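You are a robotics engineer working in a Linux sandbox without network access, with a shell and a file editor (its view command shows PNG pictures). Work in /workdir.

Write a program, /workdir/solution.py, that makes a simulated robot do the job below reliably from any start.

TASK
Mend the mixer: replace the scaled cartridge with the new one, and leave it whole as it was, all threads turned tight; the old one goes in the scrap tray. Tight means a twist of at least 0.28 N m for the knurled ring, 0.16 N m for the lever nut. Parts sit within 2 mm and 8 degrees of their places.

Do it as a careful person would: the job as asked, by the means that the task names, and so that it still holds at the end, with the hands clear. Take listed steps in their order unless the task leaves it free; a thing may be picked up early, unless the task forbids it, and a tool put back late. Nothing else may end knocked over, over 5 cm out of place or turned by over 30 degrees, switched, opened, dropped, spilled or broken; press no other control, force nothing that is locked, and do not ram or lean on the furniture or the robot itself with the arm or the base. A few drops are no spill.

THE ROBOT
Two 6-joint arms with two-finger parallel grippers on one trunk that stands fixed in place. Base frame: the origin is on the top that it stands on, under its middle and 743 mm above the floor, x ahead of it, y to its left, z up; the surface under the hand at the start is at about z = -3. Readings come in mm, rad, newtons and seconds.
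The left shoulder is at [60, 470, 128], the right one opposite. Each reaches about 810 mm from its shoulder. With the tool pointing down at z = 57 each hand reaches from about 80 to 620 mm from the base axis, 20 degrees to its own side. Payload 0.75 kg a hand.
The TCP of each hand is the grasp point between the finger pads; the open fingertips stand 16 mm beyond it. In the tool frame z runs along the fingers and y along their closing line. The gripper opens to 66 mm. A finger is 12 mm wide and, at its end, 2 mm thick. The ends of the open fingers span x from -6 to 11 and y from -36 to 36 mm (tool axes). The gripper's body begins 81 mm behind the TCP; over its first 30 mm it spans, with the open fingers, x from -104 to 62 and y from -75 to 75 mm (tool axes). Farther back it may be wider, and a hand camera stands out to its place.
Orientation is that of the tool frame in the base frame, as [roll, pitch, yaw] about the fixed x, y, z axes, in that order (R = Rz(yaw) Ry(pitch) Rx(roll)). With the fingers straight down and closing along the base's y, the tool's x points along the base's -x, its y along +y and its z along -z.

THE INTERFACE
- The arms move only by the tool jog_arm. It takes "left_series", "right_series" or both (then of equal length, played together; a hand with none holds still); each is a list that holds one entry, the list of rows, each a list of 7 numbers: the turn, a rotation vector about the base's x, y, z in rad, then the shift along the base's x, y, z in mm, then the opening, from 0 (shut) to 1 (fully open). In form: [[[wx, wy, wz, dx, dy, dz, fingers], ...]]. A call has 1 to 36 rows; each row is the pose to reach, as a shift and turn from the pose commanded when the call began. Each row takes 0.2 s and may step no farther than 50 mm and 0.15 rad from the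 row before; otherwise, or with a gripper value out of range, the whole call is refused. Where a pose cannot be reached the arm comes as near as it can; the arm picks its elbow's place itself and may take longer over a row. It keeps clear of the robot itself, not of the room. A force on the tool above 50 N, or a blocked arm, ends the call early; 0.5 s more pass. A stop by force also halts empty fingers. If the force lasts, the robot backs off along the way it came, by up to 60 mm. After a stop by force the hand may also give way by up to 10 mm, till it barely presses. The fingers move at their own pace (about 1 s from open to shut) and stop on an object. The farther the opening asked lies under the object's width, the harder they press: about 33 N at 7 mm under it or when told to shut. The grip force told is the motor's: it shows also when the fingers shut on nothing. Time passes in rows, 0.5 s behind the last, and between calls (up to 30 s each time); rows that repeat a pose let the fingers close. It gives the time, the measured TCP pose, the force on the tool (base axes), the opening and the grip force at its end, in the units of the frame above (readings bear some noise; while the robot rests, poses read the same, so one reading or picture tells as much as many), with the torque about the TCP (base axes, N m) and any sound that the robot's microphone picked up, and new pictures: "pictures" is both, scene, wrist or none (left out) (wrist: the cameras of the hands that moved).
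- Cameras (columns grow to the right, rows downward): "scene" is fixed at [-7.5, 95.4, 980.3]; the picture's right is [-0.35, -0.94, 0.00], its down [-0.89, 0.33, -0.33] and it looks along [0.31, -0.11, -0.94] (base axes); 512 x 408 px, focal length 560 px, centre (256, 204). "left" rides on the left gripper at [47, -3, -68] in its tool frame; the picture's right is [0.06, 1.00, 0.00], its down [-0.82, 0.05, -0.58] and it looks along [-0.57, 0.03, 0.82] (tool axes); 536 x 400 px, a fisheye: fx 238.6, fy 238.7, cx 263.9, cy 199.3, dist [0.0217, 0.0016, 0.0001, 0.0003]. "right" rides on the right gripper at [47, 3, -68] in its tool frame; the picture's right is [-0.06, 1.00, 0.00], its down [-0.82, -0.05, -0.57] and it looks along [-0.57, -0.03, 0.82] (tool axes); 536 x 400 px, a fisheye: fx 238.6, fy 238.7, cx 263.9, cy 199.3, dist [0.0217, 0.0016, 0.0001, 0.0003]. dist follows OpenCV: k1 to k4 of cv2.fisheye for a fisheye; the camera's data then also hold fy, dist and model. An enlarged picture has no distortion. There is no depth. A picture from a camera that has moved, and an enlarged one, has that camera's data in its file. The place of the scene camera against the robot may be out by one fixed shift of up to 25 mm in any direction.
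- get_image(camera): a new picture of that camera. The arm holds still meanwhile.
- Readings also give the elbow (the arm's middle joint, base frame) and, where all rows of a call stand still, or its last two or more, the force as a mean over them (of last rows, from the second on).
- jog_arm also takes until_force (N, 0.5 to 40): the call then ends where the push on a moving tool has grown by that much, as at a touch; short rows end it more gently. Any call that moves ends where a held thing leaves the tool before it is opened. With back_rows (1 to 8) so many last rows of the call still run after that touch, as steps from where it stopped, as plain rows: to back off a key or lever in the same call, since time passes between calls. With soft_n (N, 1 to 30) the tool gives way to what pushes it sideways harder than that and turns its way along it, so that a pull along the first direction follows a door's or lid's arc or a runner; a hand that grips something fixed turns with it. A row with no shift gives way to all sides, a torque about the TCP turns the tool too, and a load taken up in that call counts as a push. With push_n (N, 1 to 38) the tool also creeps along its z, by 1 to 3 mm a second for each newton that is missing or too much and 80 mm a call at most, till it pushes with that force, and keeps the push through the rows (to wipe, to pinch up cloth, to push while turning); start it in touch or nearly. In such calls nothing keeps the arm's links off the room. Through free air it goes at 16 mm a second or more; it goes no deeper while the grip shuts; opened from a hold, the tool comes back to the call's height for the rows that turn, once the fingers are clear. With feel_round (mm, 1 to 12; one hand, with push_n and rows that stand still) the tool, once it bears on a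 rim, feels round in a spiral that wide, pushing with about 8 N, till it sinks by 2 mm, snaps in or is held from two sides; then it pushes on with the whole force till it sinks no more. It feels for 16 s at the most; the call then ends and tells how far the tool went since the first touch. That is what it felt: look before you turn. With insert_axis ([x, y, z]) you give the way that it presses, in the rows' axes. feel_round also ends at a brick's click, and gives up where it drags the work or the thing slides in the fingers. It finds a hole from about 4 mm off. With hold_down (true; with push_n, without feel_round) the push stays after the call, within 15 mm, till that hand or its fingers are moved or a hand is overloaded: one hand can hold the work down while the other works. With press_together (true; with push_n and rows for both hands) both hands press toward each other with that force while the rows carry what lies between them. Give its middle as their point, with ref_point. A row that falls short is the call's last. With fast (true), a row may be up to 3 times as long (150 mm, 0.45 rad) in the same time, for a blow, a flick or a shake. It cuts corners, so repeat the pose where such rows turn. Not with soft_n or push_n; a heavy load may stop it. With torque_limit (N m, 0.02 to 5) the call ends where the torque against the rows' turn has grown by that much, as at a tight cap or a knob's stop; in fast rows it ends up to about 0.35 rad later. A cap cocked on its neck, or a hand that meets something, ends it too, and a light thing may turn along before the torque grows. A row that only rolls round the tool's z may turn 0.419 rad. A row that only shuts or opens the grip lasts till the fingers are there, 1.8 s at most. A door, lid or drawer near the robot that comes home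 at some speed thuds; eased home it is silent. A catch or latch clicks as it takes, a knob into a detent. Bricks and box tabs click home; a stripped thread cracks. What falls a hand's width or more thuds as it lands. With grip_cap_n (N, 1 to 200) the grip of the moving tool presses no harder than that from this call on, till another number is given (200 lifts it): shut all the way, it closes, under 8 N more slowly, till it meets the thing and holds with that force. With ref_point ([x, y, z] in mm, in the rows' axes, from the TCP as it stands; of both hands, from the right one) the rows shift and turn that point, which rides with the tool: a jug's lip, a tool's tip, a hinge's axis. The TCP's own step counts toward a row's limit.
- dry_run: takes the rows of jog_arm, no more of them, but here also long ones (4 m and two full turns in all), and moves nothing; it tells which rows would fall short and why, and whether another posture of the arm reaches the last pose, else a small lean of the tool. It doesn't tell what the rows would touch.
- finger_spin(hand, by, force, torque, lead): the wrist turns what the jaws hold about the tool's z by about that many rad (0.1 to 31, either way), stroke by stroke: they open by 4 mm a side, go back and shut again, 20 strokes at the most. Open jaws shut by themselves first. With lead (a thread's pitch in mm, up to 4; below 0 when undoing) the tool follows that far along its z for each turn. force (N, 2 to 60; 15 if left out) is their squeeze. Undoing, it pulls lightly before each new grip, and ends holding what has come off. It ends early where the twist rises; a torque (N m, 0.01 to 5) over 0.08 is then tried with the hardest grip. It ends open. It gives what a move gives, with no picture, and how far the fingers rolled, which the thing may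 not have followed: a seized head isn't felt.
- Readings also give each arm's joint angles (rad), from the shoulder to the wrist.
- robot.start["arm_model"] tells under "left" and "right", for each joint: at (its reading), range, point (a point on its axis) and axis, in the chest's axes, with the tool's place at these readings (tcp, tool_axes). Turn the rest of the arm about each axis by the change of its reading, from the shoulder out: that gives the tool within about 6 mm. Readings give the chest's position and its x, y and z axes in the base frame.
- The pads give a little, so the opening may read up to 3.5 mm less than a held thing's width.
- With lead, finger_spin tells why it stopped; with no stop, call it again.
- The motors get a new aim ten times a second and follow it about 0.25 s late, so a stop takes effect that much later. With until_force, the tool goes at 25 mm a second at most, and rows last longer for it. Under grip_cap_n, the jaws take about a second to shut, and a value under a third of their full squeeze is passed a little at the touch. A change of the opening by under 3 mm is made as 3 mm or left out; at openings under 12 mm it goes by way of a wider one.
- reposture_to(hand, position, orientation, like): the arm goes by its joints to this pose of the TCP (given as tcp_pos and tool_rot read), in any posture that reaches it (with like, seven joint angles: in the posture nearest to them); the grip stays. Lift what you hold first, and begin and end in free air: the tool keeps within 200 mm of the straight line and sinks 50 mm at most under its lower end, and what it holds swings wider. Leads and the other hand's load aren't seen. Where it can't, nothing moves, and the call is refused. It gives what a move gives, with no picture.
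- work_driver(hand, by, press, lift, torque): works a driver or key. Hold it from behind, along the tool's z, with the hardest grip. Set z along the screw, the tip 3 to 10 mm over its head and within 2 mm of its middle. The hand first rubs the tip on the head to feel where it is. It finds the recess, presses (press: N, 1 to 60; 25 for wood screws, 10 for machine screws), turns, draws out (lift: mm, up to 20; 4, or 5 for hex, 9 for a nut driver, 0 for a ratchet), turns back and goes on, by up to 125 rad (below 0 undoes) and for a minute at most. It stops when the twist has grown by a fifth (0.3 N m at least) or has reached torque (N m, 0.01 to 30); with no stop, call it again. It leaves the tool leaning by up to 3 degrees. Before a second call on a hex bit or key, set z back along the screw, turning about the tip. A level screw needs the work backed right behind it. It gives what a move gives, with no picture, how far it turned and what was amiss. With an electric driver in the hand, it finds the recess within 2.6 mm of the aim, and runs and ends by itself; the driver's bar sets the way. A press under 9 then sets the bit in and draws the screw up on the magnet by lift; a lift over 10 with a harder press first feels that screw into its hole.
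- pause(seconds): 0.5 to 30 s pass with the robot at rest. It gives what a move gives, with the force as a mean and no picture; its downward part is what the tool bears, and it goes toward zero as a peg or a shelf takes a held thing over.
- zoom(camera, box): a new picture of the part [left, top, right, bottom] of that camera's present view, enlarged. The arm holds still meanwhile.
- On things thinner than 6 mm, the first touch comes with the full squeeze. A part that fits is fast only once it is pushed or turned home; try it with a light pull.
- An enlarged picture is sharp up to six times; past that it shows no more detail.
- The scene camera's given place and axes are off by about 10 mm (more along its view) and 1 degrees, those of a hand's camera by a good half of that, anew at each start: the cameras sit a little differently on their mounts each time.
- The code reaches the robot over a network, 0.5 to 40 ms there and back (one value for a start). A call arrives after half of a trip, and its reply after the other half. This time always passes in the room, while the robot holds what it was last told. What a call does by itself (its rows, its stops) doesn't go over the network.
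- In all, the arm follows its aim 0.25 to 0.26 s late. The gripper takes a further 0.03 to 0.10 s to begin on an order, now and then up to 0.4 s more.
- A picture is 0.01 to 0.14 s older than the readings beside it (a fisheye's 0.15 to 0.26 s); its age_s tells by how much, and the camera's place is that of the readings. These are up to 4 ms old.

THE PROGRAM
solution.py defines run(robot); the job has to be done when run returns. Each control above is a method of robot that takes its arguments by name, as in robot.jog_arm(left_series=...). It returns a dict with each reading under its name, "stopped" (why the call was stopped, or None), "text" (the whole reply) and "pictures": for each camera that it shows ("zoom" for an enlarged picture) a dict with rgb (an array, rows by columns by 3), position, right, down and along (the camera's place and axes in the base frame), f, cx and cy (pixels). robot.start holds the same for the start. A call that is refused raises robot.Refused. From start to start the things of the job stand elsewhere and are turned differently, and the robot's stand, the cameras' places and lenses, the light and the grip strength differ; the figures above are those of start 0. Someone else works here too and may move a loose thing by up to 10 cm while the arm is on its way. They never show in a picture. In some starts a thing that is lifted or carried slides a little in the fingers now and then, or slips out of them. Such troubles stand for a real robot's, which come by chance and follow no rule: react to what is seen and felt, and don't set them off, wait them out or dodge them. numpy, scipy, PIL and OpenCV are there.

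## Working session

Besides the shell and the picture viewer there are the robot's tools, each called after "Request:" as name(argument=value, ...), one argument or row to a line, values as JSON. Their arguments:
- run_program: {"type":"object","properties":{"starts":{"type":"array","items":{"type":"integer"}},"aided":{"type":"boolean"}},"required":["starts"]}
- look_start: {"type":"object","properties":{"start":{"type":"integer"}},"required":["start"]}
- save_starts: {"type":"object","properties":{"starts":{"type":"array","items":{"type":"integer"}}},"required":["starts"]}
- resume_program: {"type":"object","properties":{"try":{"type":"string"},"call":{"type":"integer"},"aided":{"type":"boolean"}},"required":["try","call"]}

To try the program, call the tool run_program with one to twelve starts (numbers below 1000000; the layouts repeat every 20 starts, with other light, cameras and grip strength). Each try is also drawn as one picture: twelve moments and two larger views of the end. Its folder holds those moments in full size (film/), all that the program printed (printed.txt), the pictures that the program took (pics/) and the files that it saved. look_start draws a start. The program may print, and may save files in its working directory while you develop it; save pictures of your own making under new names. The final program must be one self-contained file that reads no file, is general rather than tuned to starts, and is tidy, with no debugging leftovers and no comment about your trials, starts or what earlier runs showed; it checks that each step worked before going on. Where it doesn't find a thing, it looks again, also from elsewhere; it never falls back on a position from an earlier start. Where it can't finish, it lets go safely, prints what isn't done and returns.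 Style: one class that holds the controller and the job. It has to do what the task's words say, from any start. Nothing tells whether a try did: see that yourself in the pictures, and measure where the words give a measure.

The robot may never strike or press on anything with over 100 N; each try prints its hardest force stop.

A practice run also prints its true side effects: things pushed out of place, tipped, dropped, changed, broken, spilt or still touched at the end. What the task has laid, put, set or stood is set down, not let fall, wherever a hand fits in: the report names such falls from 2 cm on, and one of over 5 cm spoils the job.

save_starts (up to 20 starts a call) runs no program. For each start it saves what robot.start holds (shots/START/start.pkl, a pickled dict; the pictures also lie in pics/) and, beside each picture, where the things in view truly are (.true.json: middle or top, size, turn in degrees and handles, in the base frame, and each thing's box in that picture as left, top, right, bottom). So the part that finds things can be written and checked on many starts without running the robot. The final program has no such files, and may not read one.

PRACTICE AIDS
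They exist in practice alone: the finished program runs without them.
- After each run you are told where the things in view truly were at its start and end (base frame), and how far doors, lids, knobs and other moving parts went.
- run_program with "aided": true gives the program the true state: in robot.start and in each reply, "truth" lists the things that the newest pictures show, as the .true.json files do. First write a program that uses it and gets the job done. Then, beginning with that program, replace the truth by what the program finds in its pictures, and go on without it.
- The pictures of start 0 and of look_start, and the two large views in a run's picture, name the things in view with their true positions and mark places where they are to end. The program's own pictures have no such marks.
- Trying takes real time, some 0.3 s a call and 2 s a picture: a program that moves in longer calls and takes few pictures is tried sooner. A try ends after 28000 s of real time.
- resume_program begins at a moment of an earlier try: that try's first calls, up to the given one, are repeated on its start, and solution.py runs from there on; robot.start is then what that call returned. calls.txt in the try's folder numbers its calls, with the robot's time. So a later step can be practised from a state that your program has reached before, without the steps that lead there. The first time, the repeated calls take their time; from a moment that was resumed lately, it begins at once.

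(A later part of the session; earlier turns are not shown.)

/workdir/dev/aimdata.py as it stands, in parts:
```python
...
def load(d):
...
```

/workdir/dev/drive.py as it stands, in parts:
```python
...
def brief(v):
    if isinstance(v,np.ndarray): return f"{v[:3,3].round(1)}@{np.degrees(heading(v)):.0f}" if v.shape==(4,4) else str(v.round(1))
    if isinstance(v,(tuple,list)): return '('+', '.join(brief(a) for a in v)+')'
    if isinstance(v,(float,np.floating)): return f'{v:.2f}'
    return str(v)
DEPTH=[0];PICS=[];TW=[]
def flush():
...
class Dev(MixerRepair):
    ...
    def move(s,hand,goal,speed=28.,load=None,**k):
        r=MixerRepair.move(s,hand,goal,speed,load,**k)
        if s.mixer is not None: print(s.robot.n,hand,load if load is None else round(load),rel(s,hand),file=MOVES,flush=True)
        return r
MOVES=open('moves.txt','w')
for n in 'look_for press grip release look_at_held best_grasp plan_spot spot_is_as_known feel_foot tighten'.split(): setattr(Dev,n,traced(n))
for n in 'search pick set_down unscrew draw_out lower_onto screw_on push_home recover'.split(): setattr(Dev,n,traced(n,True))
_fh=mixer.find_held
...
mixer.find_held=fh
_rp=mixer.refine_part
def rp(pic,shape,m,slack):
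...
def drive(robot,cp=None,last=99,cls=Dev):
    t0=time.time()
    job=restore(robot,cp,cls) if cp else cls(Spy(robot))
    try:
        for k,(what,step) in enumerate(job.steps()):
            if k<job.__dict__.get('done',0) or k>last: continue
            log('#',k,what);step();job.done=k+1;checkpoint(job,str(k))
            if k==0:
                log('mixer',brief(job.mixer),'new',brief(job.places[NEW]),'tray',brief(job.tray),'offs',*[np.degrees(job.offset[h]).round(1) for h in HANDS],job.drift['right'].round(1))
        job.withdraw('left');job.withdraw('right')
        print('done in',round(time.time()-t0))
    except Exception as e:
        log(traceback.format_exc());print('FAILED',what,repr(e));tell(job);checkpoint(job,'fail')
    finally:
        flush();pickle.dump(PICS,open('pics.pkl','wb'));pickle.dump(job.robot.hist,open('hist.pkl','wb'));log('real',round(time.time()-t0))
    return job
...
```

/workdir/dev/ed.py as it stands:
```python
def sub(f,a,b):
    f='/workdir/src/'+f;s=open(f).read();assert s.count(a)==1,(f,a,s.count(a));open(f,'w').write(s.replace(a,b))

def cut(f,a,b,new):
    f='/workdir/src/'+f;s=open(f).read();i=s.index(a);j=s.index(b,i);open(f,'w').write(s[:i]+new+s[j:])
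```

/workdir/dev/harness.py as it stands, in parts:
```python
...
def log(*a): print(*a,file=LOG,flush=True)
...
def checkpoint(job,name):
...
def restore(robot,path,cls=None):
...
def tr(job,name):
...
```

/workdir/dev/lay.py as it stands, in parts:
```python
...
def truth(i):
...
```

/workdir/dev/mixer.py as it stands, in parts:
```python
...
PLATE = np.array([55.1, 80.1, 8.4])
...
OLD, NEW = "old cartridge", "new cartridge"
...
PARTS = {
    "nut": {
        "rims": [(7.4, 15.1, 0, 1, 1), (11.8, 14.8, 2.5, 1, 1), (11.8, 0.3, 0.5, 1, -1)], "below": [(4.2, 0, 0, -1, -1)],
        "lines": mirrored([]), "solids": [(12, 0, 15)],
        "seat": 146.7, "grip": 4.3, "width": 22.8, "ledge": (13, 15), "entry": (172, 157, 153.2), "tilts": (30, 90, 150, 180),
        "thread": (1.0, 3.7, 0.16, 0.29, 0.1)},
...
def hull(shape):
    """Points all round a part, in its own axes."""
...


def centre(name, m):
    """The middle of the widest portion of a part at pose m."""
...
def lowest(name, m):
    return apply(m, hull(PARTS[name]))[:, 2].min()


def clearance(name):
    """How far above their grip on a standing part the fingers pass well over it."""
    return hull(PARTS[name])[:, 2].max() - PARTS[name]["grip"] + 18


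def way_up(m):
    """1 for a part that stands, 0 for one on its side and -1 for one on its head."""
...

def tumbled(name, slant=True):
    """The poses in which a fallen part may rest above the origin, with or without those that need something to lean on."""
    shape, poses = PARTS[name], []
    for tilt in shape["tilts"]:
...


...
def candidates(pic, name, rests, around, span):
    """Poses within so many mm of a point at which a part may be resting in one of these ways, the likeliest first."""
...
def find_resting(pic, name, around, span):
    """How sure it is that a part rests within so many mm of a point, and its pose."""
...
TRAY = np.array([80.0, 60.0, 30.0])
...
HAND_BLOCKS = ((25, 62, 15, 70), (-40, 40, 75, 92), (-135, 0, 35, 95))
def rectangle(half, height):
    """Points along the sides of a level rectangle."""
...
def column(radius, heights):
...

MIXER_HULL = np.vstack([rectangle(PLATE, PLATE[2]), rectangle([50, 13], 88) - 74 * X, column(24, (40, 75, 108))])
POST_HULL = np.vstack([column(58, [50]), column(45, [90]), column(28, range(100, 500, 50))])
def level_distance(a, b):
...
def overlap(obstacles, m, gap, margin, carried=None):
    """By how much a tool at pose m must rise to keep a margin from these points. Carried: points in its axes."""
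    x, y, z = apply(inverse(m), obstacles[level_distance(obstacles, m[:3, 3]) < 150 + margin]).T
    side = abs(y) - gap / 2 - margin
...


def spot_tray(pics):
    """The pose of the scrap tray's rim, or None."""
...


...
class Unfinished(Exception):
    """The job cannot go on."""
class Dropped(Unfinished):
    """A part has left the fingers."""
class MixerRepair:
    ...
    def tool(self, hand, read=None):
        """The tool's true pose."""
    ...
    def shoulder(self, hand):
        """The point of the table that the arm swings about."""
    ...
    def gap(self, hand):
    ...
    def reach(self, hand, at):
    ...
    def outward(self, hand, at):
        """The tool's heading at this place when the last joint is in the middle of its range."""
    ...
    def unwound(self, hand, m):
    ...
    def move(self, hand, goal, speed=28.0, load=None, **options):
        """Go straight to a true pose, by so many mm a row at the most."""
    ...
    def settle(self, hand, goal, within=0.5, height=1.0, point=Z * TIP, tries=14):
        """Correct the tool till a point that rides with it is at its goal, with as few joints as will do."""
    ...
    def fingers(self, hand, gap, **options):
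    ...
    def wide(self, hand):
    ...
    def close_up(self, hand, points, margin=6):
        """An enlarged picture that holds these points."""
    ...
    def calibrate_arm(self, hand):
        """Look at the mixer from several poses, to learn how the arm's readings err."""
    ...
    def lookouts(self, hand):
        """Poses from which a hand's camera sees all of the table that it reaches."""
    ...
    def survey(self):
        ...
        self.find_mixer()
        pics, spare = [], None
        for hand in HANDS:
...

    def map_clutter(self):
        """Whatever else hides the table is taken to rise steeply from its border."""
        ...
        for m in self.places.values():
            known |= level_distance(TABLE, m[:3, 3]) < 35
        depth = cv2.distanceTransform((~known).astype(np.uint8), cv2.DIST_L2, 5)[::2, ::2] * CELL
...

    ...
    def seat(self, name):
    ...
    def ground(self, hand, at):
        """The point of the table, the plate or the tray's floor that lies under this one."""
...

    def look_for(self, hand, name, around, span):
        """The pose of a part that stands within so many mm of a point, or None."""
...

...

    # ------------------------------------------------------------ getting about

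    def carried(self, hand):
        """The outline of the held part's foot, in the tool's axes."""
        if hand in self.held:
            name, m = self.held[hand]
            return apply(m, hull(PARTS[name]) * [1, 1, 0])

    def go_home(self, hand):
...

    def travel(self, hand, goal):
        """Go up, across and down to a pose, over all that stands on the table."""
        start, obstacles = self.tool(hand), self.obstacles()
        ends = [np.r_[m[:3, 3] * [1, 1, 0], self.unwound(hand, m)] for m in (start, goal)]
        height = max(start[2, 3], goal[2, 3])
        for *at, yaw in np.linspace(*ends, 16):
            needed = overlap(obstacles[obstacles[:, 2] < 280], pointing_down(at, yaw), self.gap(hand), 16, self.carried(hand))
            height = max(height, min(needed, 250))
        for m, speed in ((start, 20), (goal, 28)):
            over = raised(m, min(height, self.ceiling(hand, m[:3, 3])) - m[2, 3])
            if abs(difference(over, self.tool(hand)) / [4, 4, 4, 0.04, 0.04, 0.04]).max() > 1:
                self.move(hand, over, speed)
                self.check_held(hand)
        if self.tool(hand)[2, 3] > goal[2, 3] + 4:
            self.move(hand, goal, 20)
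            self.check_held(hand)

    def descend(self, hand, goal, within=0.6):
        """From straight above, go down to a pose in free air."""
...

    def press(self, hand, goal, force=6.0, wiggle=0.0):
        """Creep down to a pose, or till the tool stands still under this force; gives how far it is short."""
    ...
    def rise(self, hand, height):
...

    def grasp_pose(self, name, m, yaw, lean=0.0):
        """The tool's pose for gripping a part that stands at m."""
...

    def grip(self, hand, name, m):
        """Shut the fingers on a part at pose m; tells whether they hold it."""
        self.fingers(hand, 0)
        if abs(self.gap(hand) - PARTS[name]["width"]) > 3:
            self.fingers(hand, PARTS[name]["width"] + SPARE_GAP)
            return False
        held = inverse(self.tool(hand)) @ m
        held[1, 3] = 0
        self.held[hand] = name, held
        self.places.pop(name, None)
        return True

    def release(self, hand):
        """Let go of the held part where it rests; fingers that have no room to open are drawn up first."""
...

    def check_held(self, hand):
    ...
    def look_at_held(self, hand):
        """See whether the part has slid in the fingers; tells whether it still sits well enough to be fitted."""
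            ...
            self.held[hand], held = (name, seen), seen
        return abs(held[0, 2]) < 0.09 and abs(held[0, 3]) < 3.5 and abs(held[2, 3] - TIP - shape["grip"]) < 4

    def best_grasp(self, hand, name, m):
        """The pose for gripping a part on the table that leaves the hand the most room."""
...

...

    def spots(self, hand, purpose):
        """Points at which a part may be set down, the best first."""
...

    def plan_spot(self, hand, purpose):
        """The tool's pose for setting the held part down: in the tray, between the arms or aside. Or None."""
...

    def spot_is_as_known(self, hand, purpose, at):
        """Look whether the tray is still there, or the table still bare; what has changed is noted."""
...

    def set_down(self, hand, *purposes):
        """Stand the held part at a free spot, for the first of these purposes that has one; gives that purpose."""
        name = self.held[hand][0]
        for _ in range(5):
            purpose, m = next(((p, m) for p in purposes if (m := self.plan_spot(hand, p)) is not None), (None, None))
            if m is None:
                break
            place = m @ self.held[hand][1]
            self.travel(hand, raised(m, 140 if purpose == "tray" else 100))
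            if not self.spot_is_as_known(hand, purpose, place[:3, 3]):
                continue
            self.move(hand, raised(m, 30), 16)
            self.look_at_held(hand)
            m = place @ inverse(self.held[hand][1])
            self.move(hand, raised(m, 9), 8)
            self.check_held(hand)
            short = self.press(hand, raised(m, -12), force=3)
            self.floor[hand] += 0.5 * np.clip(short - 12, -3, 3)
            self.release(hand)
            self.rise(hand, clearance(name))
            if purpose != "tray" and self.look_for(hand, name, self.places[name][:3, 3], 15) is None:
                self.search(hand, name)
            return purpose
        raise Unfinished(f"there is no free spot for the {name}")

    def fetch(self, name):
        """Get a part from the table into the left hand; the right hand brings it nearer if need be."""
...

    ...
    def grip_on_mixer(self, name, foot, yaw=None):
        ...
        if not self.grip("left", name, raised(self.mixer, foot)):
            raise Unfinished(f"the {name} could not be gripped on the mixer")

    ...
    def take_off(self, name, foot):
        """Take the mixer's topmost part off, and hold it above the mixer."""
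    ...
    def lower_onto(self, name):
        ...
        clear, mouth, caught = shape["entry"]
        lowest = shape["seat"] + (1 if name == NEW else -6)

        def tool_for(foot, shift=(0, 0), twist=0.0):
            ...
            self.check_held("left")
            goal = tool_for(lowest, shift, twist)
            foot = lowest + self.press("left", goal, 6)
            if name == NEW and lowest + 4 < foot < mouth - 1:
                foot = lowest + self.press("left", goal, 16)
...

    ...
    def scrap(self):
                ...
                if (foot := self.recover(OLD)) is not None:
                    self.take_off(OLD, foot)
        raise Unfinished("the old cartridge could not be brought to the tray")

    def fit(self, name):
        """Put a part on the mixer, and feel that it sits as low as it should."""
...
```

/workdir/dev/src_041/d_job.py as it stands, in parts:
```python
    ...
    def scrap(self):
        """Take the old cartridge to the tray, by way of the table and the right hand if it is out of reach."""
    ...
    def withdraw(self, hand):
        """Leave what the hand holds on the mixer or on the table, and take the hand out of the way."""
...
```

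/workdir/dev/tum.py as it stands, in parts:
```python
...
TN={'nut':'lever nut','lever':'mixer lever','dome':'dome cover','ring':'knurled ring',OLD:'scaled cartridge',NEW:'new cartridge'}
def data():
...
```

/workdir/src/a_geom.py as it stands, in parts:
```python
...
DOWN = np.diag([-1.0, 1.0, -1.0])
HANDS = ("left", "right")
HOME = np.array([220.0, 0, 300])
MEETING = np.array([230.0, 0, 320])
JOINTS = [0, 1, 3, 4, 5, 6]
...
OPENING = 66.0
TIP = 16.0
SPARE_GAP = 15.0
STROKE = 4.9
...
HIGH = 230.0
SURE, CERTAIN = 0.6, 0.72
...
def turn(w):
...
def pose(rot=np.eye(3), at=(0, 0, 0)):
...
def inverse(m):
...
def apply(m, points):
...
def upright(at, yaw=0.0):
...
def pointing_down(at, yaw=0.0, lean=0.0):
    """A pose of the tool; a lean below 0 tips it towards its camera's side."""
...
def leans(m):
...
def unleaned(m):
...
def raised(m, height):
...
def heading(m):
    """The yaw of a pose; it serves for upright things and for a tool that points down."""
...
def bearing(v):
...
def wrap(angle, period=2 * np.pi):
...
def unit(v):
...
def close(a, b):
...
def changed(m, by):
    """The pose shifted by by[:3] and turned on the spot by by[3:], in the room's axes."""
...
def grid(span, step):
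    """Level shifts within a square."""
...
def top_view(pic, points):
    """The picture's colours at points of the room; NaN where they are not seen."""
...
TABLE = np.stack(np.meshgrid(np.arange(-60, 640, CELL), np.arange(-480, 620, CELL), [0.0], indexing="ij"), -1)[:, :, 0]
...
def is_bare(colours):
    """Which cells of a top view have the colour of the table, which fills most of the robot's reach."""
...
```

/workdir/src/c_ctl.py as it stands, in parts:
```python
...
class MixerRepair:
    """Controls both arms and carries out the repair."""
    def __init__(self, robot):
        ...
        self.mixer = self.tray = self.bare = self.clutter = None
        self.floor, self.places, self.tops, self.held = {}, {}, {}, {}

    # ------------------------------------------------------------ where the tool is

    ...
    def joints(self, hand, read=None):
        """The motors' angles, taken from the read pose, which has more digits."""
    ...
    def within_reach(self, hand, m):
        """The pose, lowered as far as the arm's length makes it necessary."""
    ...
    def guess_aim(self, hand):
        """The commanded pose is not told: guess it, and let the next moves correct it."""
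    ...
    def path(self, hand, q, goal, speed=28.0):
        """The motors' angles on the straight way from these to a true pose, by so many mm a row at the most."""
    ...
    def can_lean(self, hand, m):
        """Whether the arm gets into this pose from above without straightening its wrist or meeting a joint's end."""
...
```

```bash
cd /workdir && PYTHONPATH=dev python3 - <<'E'
from ed import sub,cut
sub('a_geom.py','TIP = 16.0\n','TIP, PAD = 16.0, 4.0\n')
sub('a_geom.py','HANDS = ("left", "right")\n','HANDS = ("left", "right")\nOTHER = {"left": "right", "right": "left"}\n')
f='b_wparts.py'
sub(f,'''def clearance(name):
    """How far above their grip on a standing part the fingers pass well over it."""
    return hull(PARTS[name])[:, 2].max() - PARTS[name]["grip"] + 18


''','')
sub(f,'''def tumbled(name, slant=True):''','''def alike(name, a, b, limit):
    """Whether two poses of a part are within so many mm, and call for the same grip."""
    return (level_distance(centre(name, a), centre(name, b)) < limit and a[:3, 2] @ b[:3, 2] > 0.9
            and (name != "lever" or abs(wrap(heading(a) - heading(b))) < 0.15))


def tumbled(name, slant=True):''')
sub(f,'''MIXER_HULL = np.vstack([rectangle(PLATE, PLATE[2]), rectangle([50, 13], 88) - 74 * X, column(24, (40, 75, 108))])''',
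'''MIXER_HULL = np.vstack([rectangle(PLATE, PLATE[2]), rectangle(PLATE - 9, 5), rectangle(PLATE - 18, 5), column(24, (40, 75, 108)),
                        rectangle([50, 13], 88) - 74 * X, rectangle([50, 13], 64) - 74 * X])''')
sub(f,'''obstacles[level_distance(obstacles, m[:3, 3]) < 150 + margin]''','''obstacles[level_distance(obstacles, m[:3, 3]) < 150 * (1 + np.hypot(*m[:2, 2])) + margin]''')
sub(f,'''def spot_tray(pics):''','''def grasp_pose(name, m, yaw, lean):
    """The tool's pose for gripping a part that rests at m."""
    pads = apply(m, Z * (PARTS[name]["grip"] + PAD))
    pads[2] = max(pads[2], lowest(name, m) + PAD + 3.5 + 4 * abs(lean))
    return pointing_down(pads, yaw, lean) @ pose(at=Z * (PAD - TIP))


def placing_pose(name, held, at, yaw):
    """The tool's pose that rests a held part on a point, as upright as the table lets the hand lean."""
    corners = [[x, 0, TIP - above] for *ends, _, above in HAND_BLOCKS for x in ends]
    needed = np.arctan2(held[0, 2], -held[2, 2]) if held[2, 2] < 0.7 else -np.arcsin(held[0, 2])
    for lean in np.linspace(np.clip(needed, -1.1, 0.8), 0, 20):
        m = pointing_down((0, 0, 0), yaw, lean)
        if apply(m, corners)[:, 2].min() > lowest(name, m @ held) + 12:
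            break
    return pose(at=at - np.r_[(m @ held)[:2, 3], lowest(name, m @ held)]) @ m


def approach(name, grasp):
    """The pose, well clear of the part, from which the tool goes straight to a grasp."""
    return pose(at=Z * (hull(PARTS[name])[:, 2].max() - PARTS[name]["grip"] + 18) - grasp[:3, 2] * [120, 120, 0]) @ grasp


def sits_well(name, held):
    """Whether a part is held straight enough to be fitted."""
    return (held[2, 2] < 0 and abs(held[0, 3]) < 3.5 and abs(held[2, 3] - TIP - PARTS[name]["grip"]) < 4
            and (abs(held[0, 2]) < 0.13 and abs(held[1, 0]) < 0.3 if name == "lever" else abs(held[0, 2]) < 0.09))


def spot_tray(pics):''')
f='d_job.py'
cut(f,'        pics, spare = [], None','    def map_clutter','''        pics, spare = [], (0, None)
        for hand in HANDS:
            self.calibrate_arm(hand)
            for m in self.lookouts(hand):
                self.move(hand, m)
                pics.append(self.wide(hand))
                spare = self.scan(hand, NEW, pics[-1], [pose()], spare)
            self.go_home(hand)
        self.tray = spot_tray(pics)
        if self.tray is None:
            raise Unfinished("the scrap tray was not found")
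        self.bare = np.any([cv2.morphologyEx(is_bare(top_view(pic, TABLE)).astype(np.uint8), cv2.MORPH_OPEN, np.ones((4, 4)))
                            for pic in pics], 0)
        self.places = {name: spare[1] if name == NEW and spare[0] > SURE else self.seat(name) for name in PARTS}
        self.map_clutter()
        if spare[0] <= SURE:
            self.search("left", NEW)

''')
sub(f,'''            known |= level_distance(TABLE, m[:3, 3]) < 35''','''            known |= np.minimum(level_distance(TABLE, m[:3, 3]), level_distance(TABLE, apply(m, 55 * Z))) < 35''')
cut(f,'    def look_for(','    # ------------------------------------------------------------ getting about','''    def look_for(self, hand, name, m, span):
        """How sure it is that a part rests within so many mm of pose m, and its pose."""
        around = self.ground(hand, centre(name, m))
        points = apply(m, hull(PARTS[name])) - np.r_[around[:2], lowest(name, m)]
        box = [around + shift + points @ turn(Z * k * np.pi / 2) for shift in grid(span, span) for k in range(4)]
        return find_resting(self.close_up(hand, np.vstack(box)), name, around, span)

    def scan(self, hand, name, pic, rests, best):
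        """Look closely at whatever in a wide picture may be this part, till a sighting is certain; gives the best so far."""
        known = [centre(other, m) for other, m in self.places.items() if other != name] + [self.mixer[:3, 3]]
        around, tried = np.r_[pic["tool"][:2, 3], self.floor[hand]], []
        for m in candidates(pic, name, rests, around, 180):
            if best[0] > CERTAIN or len(tried) == 6:
                break
            if level_distance(known + tried, centre(name, m)).min() > 20:
                tried.append(centre(name, m))
                best = max(best, self.look_for(hand, name, m, 30), key=itemgetter(0))
        return best

''')
sub(f,'''        """The outline of the held part's foot, in the tool's axes."""''','''        """Points all round the held part, in the tool's axes."""''')
sub(f,'apply(m, hull(PARTS[name]) * [1, 1, 0])','apply(m, hull(PARTS[name]))')
cut(f,'    def travel(','    def descend(','''    def travel(self, hand, goal):
        """Go up, across and down to a pose, over all that stands on the table; the tool leans only at the two ends."""
        start, obstacles = self.tool(hand), self.obstacles()
        ends = [np.r_[m[:3, 3] * [1, 1, 0], self.unwound(hand, m)] for m in (start, goal)]
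        height = max(goal[2, 3], HIGH * (leans(start) or leans(goal)))
        for *at, yaw in np.linspace(*ends, 16):
            needed = overlap(obstacles[obstacles[:, 2] < 280], pointing_down(at, yaw), self.gap(hand), 16, self.carried(hand))
            height = max(height, min(needed + 6, 250))
        first, last = raised(start, max(height - start[2, 3], 0)), raised(goal, height - goal[2, 3])
        for m, speed in ((first, 20), (unleaned(first), 28), (unleaned(last), 28), (last, 28), (goal, 20)):
            m = self.within_reach(hand, m)
            if not close(m, start):
                self.move(hand, m, speed)
                self.check_held(hand)
                start = m

''')
cut(f,'    def grasp_pose(','    def release(','''    def grip(self, hand, name, m):
        """Shut the fingers on a part at pose m, which squares it up between them; tells whether they hold it."""
        self.fingers(hand, 0)
        if abs(self.gap(hand) - PARTS[name]["width"]) > 3:
            self.fingers(hand, PARTS[name]["width"] + SPARE_GAP)
            return False
        held = inverse(self.tool(hand)) @ m
        self.held[hand] = name, changed(held, np.r_[-Y * held[1, 3], np.cross(held[:3, 2], unit(held[:3, 2] * [1, 0, 1]))])
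        self.places.pop(name, None)
        return True

''')
sub(f,'''        return abs(held[0, 2]) < 0.09 and abs(held[0, 3]) < 3.5 and abs(held[2, 3] - TIP - shape["grip"]) < 4
''','''        return sits_well(name, held)
''')
cut(f,'    def best_grasp(','    def spots(','''    def has_room(self, hand, name, grasp, obstacles, margin):
        """Whether the hand can get to a pose at the table, and away from it, with this margin."""
        way, back = [grasp], approach(name, grasp)
        if leans(grasp):
            way = [pose(grasp[:3, :3], at) for at in np.linspace(grasp[:3, 3], back[:3, 3], 4)] + [raised(back, 50)]
        return (all(overlap(obstacles, m, PARTS[name]["width"] + SPARE_GAP, margin, self.carried(hand)) < 0 for m in way)
                and (not leans(grasp) or self.can_lean(hand, grasp)))

    def best_grasp(self, hand, name, m):
        """The tool's heading and lean for a part on the table: as plain a grip as leaves the hand room."""
        middle, obstacles, wanted = self.outward(hand, m[:3, 3]), self.obstacles(but=name), 0
        if way_up(m) == 0:
            turns, wanted = [(np.clip(wrap(bearing(m[:3, 2]) + t - middle), -2.8, 2.8), 1.3 * t) for t in (0, np.pi)], 0.4
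        elif name == "lever":
            turns = [(wrap(bearing(m[:3, 0]) + np.pi - t + skew - middle), 0.03 * t + 4 * abs(skew))
                     for t in (0, np.pi) for skew in (0.62, -0.62, 0) if skew or way_up(m) > 0]
        else:
            turns = [(t, 0.1 * abs(t)) for t in np.arange(-2.5, 2.6, 0.25)]
        ways = [(21 / (margin + 2) + 6 * abs(lean - wanted) + cost, margin, middle + t, lean) for t, cost in turns
                for margin in (20, 12, 7, 3, 0) for lean in (0.4, 0, -0.3, -0.55, -0.75) if abs(t) <= 2.8]
        for _, margin, yaw, lean in sorted(ways):
            if self.has_room(hand, name, grasp_pose(name, m, yaw, lean), obstacles, margin):
                return yaw, lean
        raise Unfinished(f"there is no room to grip the {name}")

    def search(self, hand, name):
        """Find a part that is not where it was left: round that place first, then all over the table."""
        self.fingers(hand, OPENING)
        at, best = self.places[name][:3, 3], (0, None)
        yaw = self.outward(hand, at)
        near = self.shoulder(hand) + turn(Z * yaw) @ X * np.clip(self.reach(hand, at), 200, 470)
        near = pointing_down([max(near[0], 170), near[1], 260], yaw)
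        for eye, m in [(hand, near)] + [(eye, m) for eye in (hand, OTHER[hand]) for m in self.lookouts(eye)]:
            if best[0] <= CERTAIN:
                self.go_home(OTHER[eye])
                self.travel(eye, m)
                best = self.scan(eye, name, self.wide(eye), [pose()] + tumbled(name, slant=False), best)
        self.go_home(OTHER[hand])
        if best[0] < SURE:
            raise Unfinished(f"the {name} was not found")
        self.places[name] = best[1]
        self.map_clutter()

    def grasp(self, hand, name):
        """Grip a part on the table; tells whether that worked. If it is not where it was, its new place is found."""
        m = self.places[name]
        m = raised(m, self.ground(hand, centre(name, m))[2] - lowest(name, m))
        yaw, lean = self.best_grasp(hand, name, m)
        self.fingers(hand, PARTS[name]["width"] + SPARE_GAP)
        self.travel(hand, approach(name, grasp_pose(name, m, yaw, lean)))
        score, seen = self.look_for(hand, name, m, 15)
        if score < SURE:
            self.search(hand, name)
            return False
        self.places[name] = seen
        if not alike(name, seen, m, 12):
            return False
        grasp = grasp_pose(name, seen, yaw, lean)
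        self.settle(hand, approach(name, grasp), 1.2, 4)
        self.move(hand, grasp, 8)
        score, m = self.look_for(hand, name, seen, 15)
        self.places[name] = m = m if score > CERTAIN or score > SURE and alike(name, m, seen, 4) else seen
        if alike(name, m, seen, 4):
            self.settle(hand, grasp_pose(name, m, yaw, lean), 0.6, 1.2)
            if self.grip(hand, name, m):
                return True
        self.move(hand, approach(name, grasp), 10)
        return False

    def pick(self, hand, name):
        """Take a part up; tells whether it sits well in the hand. One that does not is stood at a free spot."""
        if not self.grasp(hand, name):
            return False
        held, back = self.held[hand][1], approach(name, self.tool(hand))
        self.rise(hand, 12)
        if leans(back):
            self.move(hand, back, 10)
        m, obstacles = self.tool(hand) @ held, self.obstacles()
        nearest = min(obstacles[obstacles[:, 2] > 40], key=lambda p: level_distance(p, m[:3, 3]))
        aside = max(PARTS[name]["solids"][0][0] + 12 - level_distance(nearest, m[:3, 3]), 0)
        self.move(hand, pose(at=unit((m[:3, 3] - nearest) * [1, 1, 0]) * aside) @ self.tool(hand))
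        if sits_well(name, held):
            return True
        if way_up(m) < 0 and not leans(back):
            hand = self.hand_over(hand)
        self.set_down(hand, "aside" if hand == "left" else "between")
        return False

    def hand_over(self, giver):
        """Pass a part that is held upside down to the other hand, which turns it over; gives the hand that has it."""
        taker, (name, held) = OTHER[giver], self.held[giver]
        roll = -wrap(bearing(held[:3, 0]), np.pi) if name == "lever" else np.pi / 4

        def facing(hand, at, back=0):
            return pointing_down(at, bearing(-self.shoulder(hand) * Y), -np.pi / 2) @ upright(Z * (PAD - TIP - back), roll)
        self.fingers(taker, OPENING)
        for hand in (giver, taker):
            self.travel(hand, facing(hand, MEETING, 110))
        for hand, back in ((giver, 0), (taker, 45)):
            self.move(hand, facing(hand, MEETING, back))
            self.settle(hand, facing(hand, MEETING, back), 3, 3)
        m = self.tool(giver) @ held
        pic = self.close_up(taker, apply(m, hull(PARTS[name])), 40)
        score, seen = find_resting(dict(pic, pose=inverse(m) @ pic["pose"], tool=inverse(m) @ pic["tool"]), name, np.zeros(3), 15)
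        if score > SURE and way_up(seen) > 0:
            m = m @ seen
        pads = apply(m, Z * (PARTS[name]["grip"] + PAD))
        for back in (30, 0):
            self.move(taker, facing(taker, pads, back), 8)
            self.settle(taker, facing(taker, pads, back), 1.2, 1.2)
        if not self.grip(taker, name, m):
            giver, taker = taker, giver
        self.held.pop(giver, None)
        self.fingers(giver, OPENING)
        for hand in (giver, taker):
            self.move(hand, self.tool(hand) @ pose(at=-110 * Z), 16)
        self.go_home(giver)
        return taker

''')
cut(f,'    def plan_spot(','    def spot_is_as_known(','''    def plan_spot(self, hand, purposes):
        """The first of these purposes (tray, between the arms, aside) that has a spot for the held part, the spot and a heading."""
        (name, held), obstacles = self.held[hand], self.obstacles()
        for purpose in purposes:
            spots = self.spots(hand, purpose)
            for margin in (28, 18, 9) if purpose == "aside" else (18, 9):
                for at in spots:
                    if level_distance(obstacles, at).min() > PARTS[name]["solids"][0][0] + margin + 15 * (purpose == "aside"):
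                        for yaw in self.outward(hand, at) + np.array([0, 0.5, -0.5, 1, -1, 1.5, -1.5, 2, -2]):
                            if self.has_room(hand, name, placing_pose(name, held, at, yaw), obstacles, margin):
                                return purpose, at, yaw
        raise Unfinished(f"there is no free spot for the {name}")

''')
cut(f,'    def set_down(','    def fetch(','''    def set_down(self, hand, *purposes):
        """Stand the held part at a free spot, for the first of these purposes that has one; gives that purpose."""
        name = self.held[hand][0]
        for _ in range(5):
            purpose, at, yaw = self.plan_spot(hand, purposes)
            m = placing_pose(*self.held[hand], at, yaw)
            self.travel(hand, raised(m, 140 if purpose == "tray" else 100))
            if not self.spot_is_as_known(hand, purpose, at):
                continue
            self.move(hand, raised(m, 30), 16)
            self.look_at_held(hand)
            m = placing_pose(*self.held[hand], at, yaw)
            self.move(hand, raised(m, 9), 8)
            self.check_held(hand)
            short = self.press(hand, raised(m, -12), force=3)
            self.release(hand)
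            self.move(hand, approach(name, self.tool(hand)), 10, load=0)
            if not leans(m):
                self.floor[hand] += 0.5 * np.clip(short - 12, -3, 3)
                if purpose != "tray" and self.look_for(hand, name, self.places[name], 15)[0] < SURE:
                    self.search(hand, name)
            return purpose
        raise Unfinished(f"no spot stays free for the {name}")

''')
sub(f,'''raise Unfinished(f"the {name} could not be gripped on the mixer")''','''raise Dropped(f"the {name} could not be gripped on the mixer")''')
s=open('src/'+f).read().replace('lowest = shape["seat"]','deepest = shape["seat"]').replace('tool_for(lowest,','tool_for(deepest,').replace('= lowest + self.press','= deepest + self.press').replace('and lowest + 4 <','and deepest + 4 <');open('src/'+f,'w').write(s)
sub(f,'''                    self.take_off(OLD, foot)
        raise''','''                    self.take_off(OLD, foot)
                elif (abs(apply(inverse(self.tray), centre(OLD, self.places[OLD]))[:2]) < TRAY[:2]).all():
                    return
        raise''')
E
./build.sh; python3 -m pyflakes dev/mixer.py 2>&1 | head; grep -n "lowest\|clearance" src/d_job.py
python3 - <<'E'
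s=open('/workdir/dev/drive.py').read()
s=s.replace("'search pick set_down","'search pick hand_over set_down")
a=s.index('_rp=mixer');b=s.index('_rec=')
s=s[:a]+'''_fr=mixer.find_resting
def fr(pic,name,around,span):
    r=_fr(pic,name,around,span);PICS[-1].update(name=name,around=around,span=span,found=r,used=pic)
    if not np.any(around): log(' '*DEPTH[0]+' in other hand',brief(r))
    return r
mixer.find_resting=fr
'''+s[b:]
s=s.replace('''@{np.degrees(heading(v)):.0f}" if''','''@{np.degrees(heading(v)):.0f}/{np.degrees(np.arccos(np.clip(v[2,2],-1,1))):.0f}" if''').replace("load,**k)\n        if s.mixer","load)\n        if s.mixer")
open('/workdir/dev/drive.py','w').write(s)
E
for s in 504 506 509 511 513 515 518 519; do echo $s $(grep "checkpoint tumbled" runs/041_start$s/log.txt); grep TRUTH runs/041_start$s/log.txt | tail -9 | sed 's/ yaw.*tilt/ t/; s/ z .*//; s/ *TRUTH//' | tr -s ' ' | tr '\n' ';'; echo; done
```

```text
python3.13: No module named pyflakes
61:        points = apply(m, hull(PARTS[name])) - np.r_[around[:2], lowest(name, m)]
225:        m = raised(m, self.ground(hand, centre(name, m))[2] - lowest(name, m))
504 == checkpoint tumbled call 451 t 766.5
 scrap tray: [ 216. -124. 6.] t 0; lever nut: [329. 305. -1.] t 180; mixer lever: [255. 290. 2.] t 0; dome cover: [371. 328. 2.] t 180; knurled ring: [411. 463. 0.] t 180; scaled cartridge: [181. 434. 9.] t 90; new cartridge: [ 96. 346. 9.] t 90;
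506 == checkpoint tumbled call 525 t 891.9
 scrap tray: [ 335. -112. 13.] t 0; lever nut: [458. -48. 10.] t 90; mixer lever: [333. 301. 6.] t 177; dome cover: [359. 456. 9.] t 0; knurled ring: [306. 83. 14.] t 159; scaled cartridge: [707. 474. 7.] t 115; new cartridge: [212. 324. 16.] t 90;
509 == checkpoint tumbled call 533 t 903.6
 scrap tray: [343. -46. 9.] t 0; lever nut: [321. 356. 1.] t 0; mixer lever: [301. 292. 2.] t 177; dome cover: [378. 359. 5.] t 180; knurled ring: [307. 244. 8.] t 165; scaled cartridge: [391. 573. 12.] t 90; new cartridge: [106. 353. 11.] t 90;
511 == checkpoint tumbled call 455 t 785.4
 scrap tray: [ 405. -164. 6.] t 0; lever nut: [446. 523. -2.] t 0; mixer lever: [309. 353. -1.] t 177; dome cover: [352. 415. 2.] t 180; knurled ring: [299. 209. 6.] t 162; scaled cartridge: [385. 480. 34.] t 0; new cartridge: [ 11. 337. 9.] t 90;
513 == checkpoint tumbled call 448 t 759.8
 scrap tray: [ 348. -108. 13.] t 0; lever nut: [432. 438. 6.] t 180; mixer lever: [282. 243. 10.] t 0; dome cover: [357. 391. 9.] t 180;
515 == checkpoint tumbled call 426 t 716.2
 scrap tray: [388. -49. 13.] t 0; lever nut: [162. 164. 6.] t 0; mixer lever: [285. 313. 7.] t 177;
518 == checkpoint tumbled call 678 t 1087.7
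 scrap tray: [ 283. -221. 9.] t 0; lever nut: [-143. -98. 6.] t 90; mixer lever: [292. 330. 2.] t 177; dome cover: [321. 293. 4.] t 0; knurled ring: [372. 357. 3.] t 0; scaled cartridge: [397. 545. 11.] t 90; new cartridge: [175. 247. 11.] t 90;
519 == checkpoint tumbled call 465 t 793.5
 scrap tray: [158. -83. 11.] t 0; lever nut: [308. 328. 3.] t 180; mixer lever: [254. 247. 4.] t 177; dome cover: [365. 406. 6.] t 0;
```

```bash
cd /workdir/dev && cat > t_ik.py <<'E'
from tum import *
n,st,now=pickle.load(open('/workdir/runs/041_start504/cp_tumbled.pkl','rb'))
job=MixerRepair.__new__(MixerRepair);job.__dict__.update(st);job.now=now
for hand in HANDS:
  for roll in(-.62,.62,.785):
    def facing(hand, at, back=0): return pointing_down(at, bearing(-job.shoulder(hand) * Y), -np.pi / 2) @ upright(Z * (PAD - TIP - back), roll)
    P=[job.joints(hand)]
    for g in(unleaned(facing(hand,MEETING,110)),facing(hand,MEETING,110),facing(hand,MEETING)):
        P+=job.path(hand,P[-1],g);print(hand,roll,P[-1],close(g,job.tool(hand,P[-1])))
    print('   min j5',np.min(P,0)[4],'max step',abs(np.diff(P,axis=0)).max(0),'tool x',job.tool(hand,P[-1])[:3,0])
E
python3 t_ik.py; cat > t_reg.py <<'E'
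from tum import *
import re
from multiprocessing import Pool
def one(d):
    P={p['n']:p['pic'] for p in pickle.load(open(d+'/pics.pkl','rb'))};out=[]
    for l in open(d+'/log.txt'):
        if m:=re.search(r'\[(\d+)\] look_for \w+ (.*?) \[(.*?)\] (\d+) -> (.*)',l):
            around=np.array(m[3].split(),float);sc,p=find_resting(P[int(m[1])],m[2],around,int(m[4]))
            out.append((d[-3:],int(m[1]),m[2],int(m[4]),'None' not in m[5],sc,None if p is None else round(np.degrees(np.arccos(np.clip(p[2,2],-1,1))))))
    return out
if __name__=='__main__':
    cv2.setNumThreads(1);R=sum(Pool(2).map(one,sorted(glob.glob('/workdir/runs/040_*')),1),[])
    for name in PARTS:
        r=[x for x in R if x[2]==name and x[4]]
        if r: print(name,len(r),np.percentile([x[5] for x in r],[0,10,50]),'tilted',[(x[0],x[1],round(x[5],2),x[6]) for x in r if x[6]])
        print('   negatives',[(round(float(x[5]),2),x[6]) for x in R if x[2]==name and not x[4]])
E
time python3 t_reg.py
```

```text
left -0.62 [ 1.12  0.16  1.05 -0.02  1.9  -0.45] True
left -0.62 [ 0.72 -0.37  2.31  1.86  0.88 -1.42] True
left -0.62 [ 0.99 -0.09  2.04  2.07  0.65 -1.58] True
   min j5 0.6549936744157326 max step [0.08 0.05 0.08 0.12 0.08 0.08] tool x [-0.58 -0.   -0.81]
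left 0.62 [ 1.12  0.16  1.05 -0.02  1.9  -0.45] True
left 0.62 [ 0.72 -0.37  2.31  1.86  0.88 -2.66] True
left 0.62 [ 0.99 -0.09  2.04  2.07  0.65 -2.82] True
   min j5 0.6511254192887609 max step [0.08 0.05 0.08 0.18 0.1  0.2 ] tool x [ 0.58  0.   -0.81]
left 0.785 [ 1.12  0.16  1.05 -0.02  1.9  -0.45] True
left 0.785 [ 0.72 -0.37  2.31  1.86  0.88 -2.83] True
left 0.785 [ 0.99 -0.09  2.04  2.07  0.65 -2.98] True
   min j5 0.6129757278703007 max step [0.08 0.05 0.08 0.19 0.1  0.21] tool x [ 0.71  0.   -0.71]
right -0.62 [ 1.12  0.17  1.04 -0.03  1.9  -0.37] True
right -0.62 [ 0.73 -0.37  2.31  1.86  0.87 -2.59] True
right -0.62 [ 1.   -0.09  2.04  2.07  0.65 -2.75] True
   min j5 0.6374715819506006 max step [0.08 0.05 0.08 0.19 0.1  0.2 ] tool x [ 0.58 -0.   -0.81]
right 0.62 [ 1.12  0.17  1.04 -0.03  1.9  -0.37] True
right 0.62 [ 0.73 -0.37  2.31  1.86  0.87 -1.35] True
right 0.62 [ 1.   -0.09  2.04  2.07  0.65 -1.51] True
   min j5 0.6493093827137062 max step [0.08 0.05 0.08 0.12 0.08 0.08] tool x [-0.58  0.   -0.81]
right 0.785 [ 1.12  0.17  1.04 -0.03  1.9  -0.37] True
right 0.785 [ 0.73 -0.37  2.31  1.86  0.87 -1.19] True
right 0.785 [ 1.   -0.09  2.04  2.07  0.65 -1.34] True
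   min j5 0.6495065288925134 max step [0.08 0.05 0.07 0.11 0.07 0.07] tool x [-0.71  0.   -0.71]
nut 35 [0.72 0.78 0.87] tilted []
   negatives [(0.0, None)]
lever 34 [0.81 0.84 0.91] tilted []
   negatives []
dome 34 [0.77 0.86 0.92] tilted []
   negatives []
ring 36 [0.87 0.9  0.93] tilted []
   negatives []
old cartridge 36 [0.66 0.72 0.81] tilted []
   negatives []
new cartridge 51 [0.75 0.8  0.86] tilted []
   negatives []
real	3m27.396s
user	6m22.766s
sys	0m17.891s
```

```bash
cd /workdir/dev && cat > t_cross.py <<'E'
from tum import *
from multiprocessing import Pool
D=data()
def one(a):
    e,name=a;sc,m=find_resting(e['pic'],name,np.r_[e['c'][:2],e['floor']],30)
    t=e['truth'].get(TN[name])
    if m is None or (t and level_distance(np.array(t['centre'])+e['shift'],m[:3,3])<45): return None
    return name,e['name'],sc,way_up(m),e['tilt']
if __name__=='__main__':
    cv2.setNumThreads(1);E=[e for e in D if e['kind']=='far']
    R=[r for r in Pool(2).map(one,[(e,n) for e in E for n in PARTS if n!=e['name']],1) if r]
    for n in PARTS: print(n,[(r[1][:5],r[4],round(float(r[2]),2),r[3]) for r in sorted(R,key=lambda r:-r[2]) if r[0]==n][:7])
E
time python3 t_cross.py
```

```text
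nut [('lever', 177, 0.78, 0), ('lever', 0, 0.77, 0), ('lever', 177, 0.76, 0), ('lever', 177, 0.75, 0), ('new c', 90, 0.74, 0), ('lever', 177, 0.72, 0), ('new c', 90, 0.71, 0)]
lever [('ring', 168, 0.54, -1), ('dome', 180, 0.51, -1), ('dome', 0, 0.46, -1), ('dome', 180, 0.46, -1), ('dome', 180, 0.45, -1), ('dome', 180, 0.44, -1), ('dome', 180, 0.44, -1)]
dome [('lever', 0, 0.64, -1), ('ring', 165, 0.59, 1), ('ring', 159, 0.59, 1), ('ring', 0, 0.57, 1), ('ring', 162, 0.56, -1), ('lever', 177, 0.56, -1), ('ring', 180, 0.56, 1)]
ring [('lever', 177, 0.7, 0), ('dome', 180, 0.69, -1), ('dome', 0, 0.67, 1), ('dome', 180, 0.66, 1), ('lever', 177, 0.66, 0), ('dome', 0, 0.65, 1), ('dome', 0, 0.65, 1)]
old cartridge [('ring', 159, 0.63, 1), ('ring', 168, 0.62, 1), ('ring', 162, 0.6, 1), ('ring', 165, 0.57, 1), ('ring', 180, 0.52, 1), ('dome', 180, 0.51, 1), ('dome', 180, 0.48, 1)]
new cartridge [('lever', 177, 0.38, 0), ('nut', 180, 0.16, 0), ('ring', 165, 0.13, 0)]
real	3m49.795s
user	7m17.843s
sys	0m16.479s
```

```bash
cd /workdir && PYTHONPATH=dev python3 - <<'E'
from ed import sub,cut
f='d_job.py'
cut(f,'    def scan(','    # ------------------------------------------------------------ getting about','''    def scan(self, hand, name, pic, rests, best):
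        """Look closely at whatever in a wide picture may be this part, till a sighting is certain; gives the best so far.

        A sighting counts less where the part has been tried for in vain.
        """
        others = np.vstack([self.mixer[:3, 3]] + [apply(m, hull(PARTS[other]) * [share, share, 1])
                                                  for other, m in self.places.items() if other != name for share in (0, 0.9)])
        tried = [self.mixer[:3, 3]]
        for m in candidates(pic, name, rests, np.r_[pic["tool"][:2, 3], self.floor[hand]], 180):
            if best[0] > CERTAIN or len(tried) > 6:
                break
            if level_distance(tried, centre(name, m)).min() > 20 and level_distance(others, centre(name, m)).min() > 10:
                tried.append(centre(name, m))
                score, m = self.look_for(hand, name, m, 30)
                if score > SURE and level_distance(others, centre(name, m)).min() > 10:
                    score -= 0.12 * sum(level_distance(at, centre(name, m)) < 15 for at in self.in_vain[name])
                    best = max(best, (score, m), key=itemgetter(0))
        return best

''')
sub('c_ctl.py','''        self.floor, self.places, self.tops, self.held = {}, {}, {}, {}
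''','''        self.floor, self.places, self.tops, self.held = {}, {}, {}, {}
        self.in_vain = {name: [] for name in PARTS}
''')
cut(f,'        score, seen = self.look_for(hand, name, m, 15)','    def pick(','''        score, seen = self.look_for(hand, name, m, 15)
        if score > SURE:
            self.places[name] = seen
            if not alike(name, seen, m, 12):
                return False
            grasp = grasp_pose(name, seen, yaw, lean)
            self.settle(hand, approach(name, grasp), 1.2, 4)
            self.move(hand, grasp, 8)
            score, m = self.look_for(hand, name, seen, 15)
            self.places[name] = m = m if score > CERTAIN or score > SURE and alike(name, m, seen, 4) else seen
            if alike(name, m, seen, 4):
                self.settle(hand, grasp_pose(name, m, yaw, lean), 0.6, 1.2)
                if self.grip(hand, name, m):
                    return True
            self.move(hand, approach(name, grasp), 10)
            if not alike(name, m, seen, 4):
                return False
        self.in_vain[name].append(centre(name, m))
        self.search(hand, name)
        return False

''')
sub(f,'''            return pointing_down(at, bearing(-self.shoulder(hand) * Y), -np.pi / 2) @ upright(Z * (PAD - TIP - back), roll)''',
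'''            yaw = bearing(-self.shoulder(hand) * Y)
            return pointing_down(at, yaw, -np.pi / 2) @ upright(Z * (PAD - TIP - back), roll + 0.3 * yaw)''')
E
./build.sh; cat > dev/exp_rec.py <<'E'
import sys; sys.path.insert(0,'/workdir/dev')
from drive import *
from tum import TN
def go(robot,cp,names):
    job=restore(robot,cp,Dev);job.in_vain={n:[] for n in PARTS};t0=time.time()
    job.robot.get_image(camera='scene')
    for h in HANDS: job.guess_aim(h)
    try:
        for name in PARTS:
            t=job.robot.truth.get(TN[name])
            if t: job.places[name]=upright(np.array(t['centre'])*[1,1,0])
        for name in names: job.search('left',name)
        for name in names:
            log('#',name)
            try:
                if name==OLD: job.scrap()
                else: job.fetch(name);job.set_down('left','aside')
                job.go_home('left');job.robot.get_image(camera='scene');print(job.robot.n,tr(job,TN[name])[:70])
            except Unfinished as e:
                print(job.robot.n,name,repr(e));log(traceback.format_exc())
                for h in HANDS: job.withdraw(h)
            checkpoint(job,name[:3])
    except Exception as e:
        log(traceback.format_exc());print('FAILED',repr(e))
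    finally:
        flush();pickle.dump(PICS,open('pics.pkl','wb'));pickle.dump(job.robot.hist,open('hist.pkl','wb'));log('real',round(time.time()-t0))
E
cat > solution.py <<'E'
import sys; sys.path.insert(0,'/workdir/dev')
from exp_rec import *
def run(robot): go(robot,'/workdir/runs/041_start504/cp_tumbled.pkl',['lever','ring','dome','nut',OLD,NEW])
E
```

```text
(no output)
```

Request:
resume_program(
  try="041_start504",
  call=451,
  aided=true,
)

```text
start 504: the program ran to its end; ended at 3786 s after 999 calls; force stops 0; side effects: mixer old was dropped, not set down; picture: runs/042_start504/film.png
truly, at the start (base frame, mm): new cartridge middle [125.0, 55.0, 35.0], turned -140.0 degrees; mixer lever middle [242.0, 136.0, 132.0], turned -98.0 degrees; dome cover middle [274.0, 132.0, 110.0], turned -98.0 degrees; lever nut middle [274.0, 132.0, 146.0], turned -18.0 degrees; scrap tray top [216.0, -124.0, -5.0], turned -97.0 degrees; leaflet middle [575.0, 212.0, 124.0], turned -101.0 degrees
truly, at the end (base frame, mm): new cartridge middle [96.0, 346.0, 9.0], turned -65.0 degrees; mixer lever middle [285.0, 318.0, 2.0], turned 162.0 degrees; knurled ring middle [165.0, 228.0, 0.0], turned 55.0 degrees; dome cover middle [394.0, 256.0, 2.0], turned 78.0 degrees; lever nut middle [329.0, 305.0, -1.0], turned 10.0 degrees; scaled cartridge middle [181.0, 434.0, 9.0], turned 173.0 degrees; scrap tray top [216.0, -124.0, -5.0], turned -97.0 degrees; leaflet middle [575.0, 212.0, 124.0], turned -101.0 degrees
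528 mixer lever: [285. 318.   2.] yaw 162.0 tilt 0 z [-9.0, 13.0] size [48
684 knurled ring: [165. 228.   0.] yaw 55.0 tilt 0 z [-9.0, 9.0] size [41.
781 dome cover: [394. 256.   2.] yaw 78.0 tilt 0 z [-9.0, 12.0] size [48.0
889 nut Unfinished('the nut could not be picked up')
1247 old cartridge Unfinished('there is no room to grip the old cartridge')
1450 new cartridge Unfinished('the new cartridge was not found')
```

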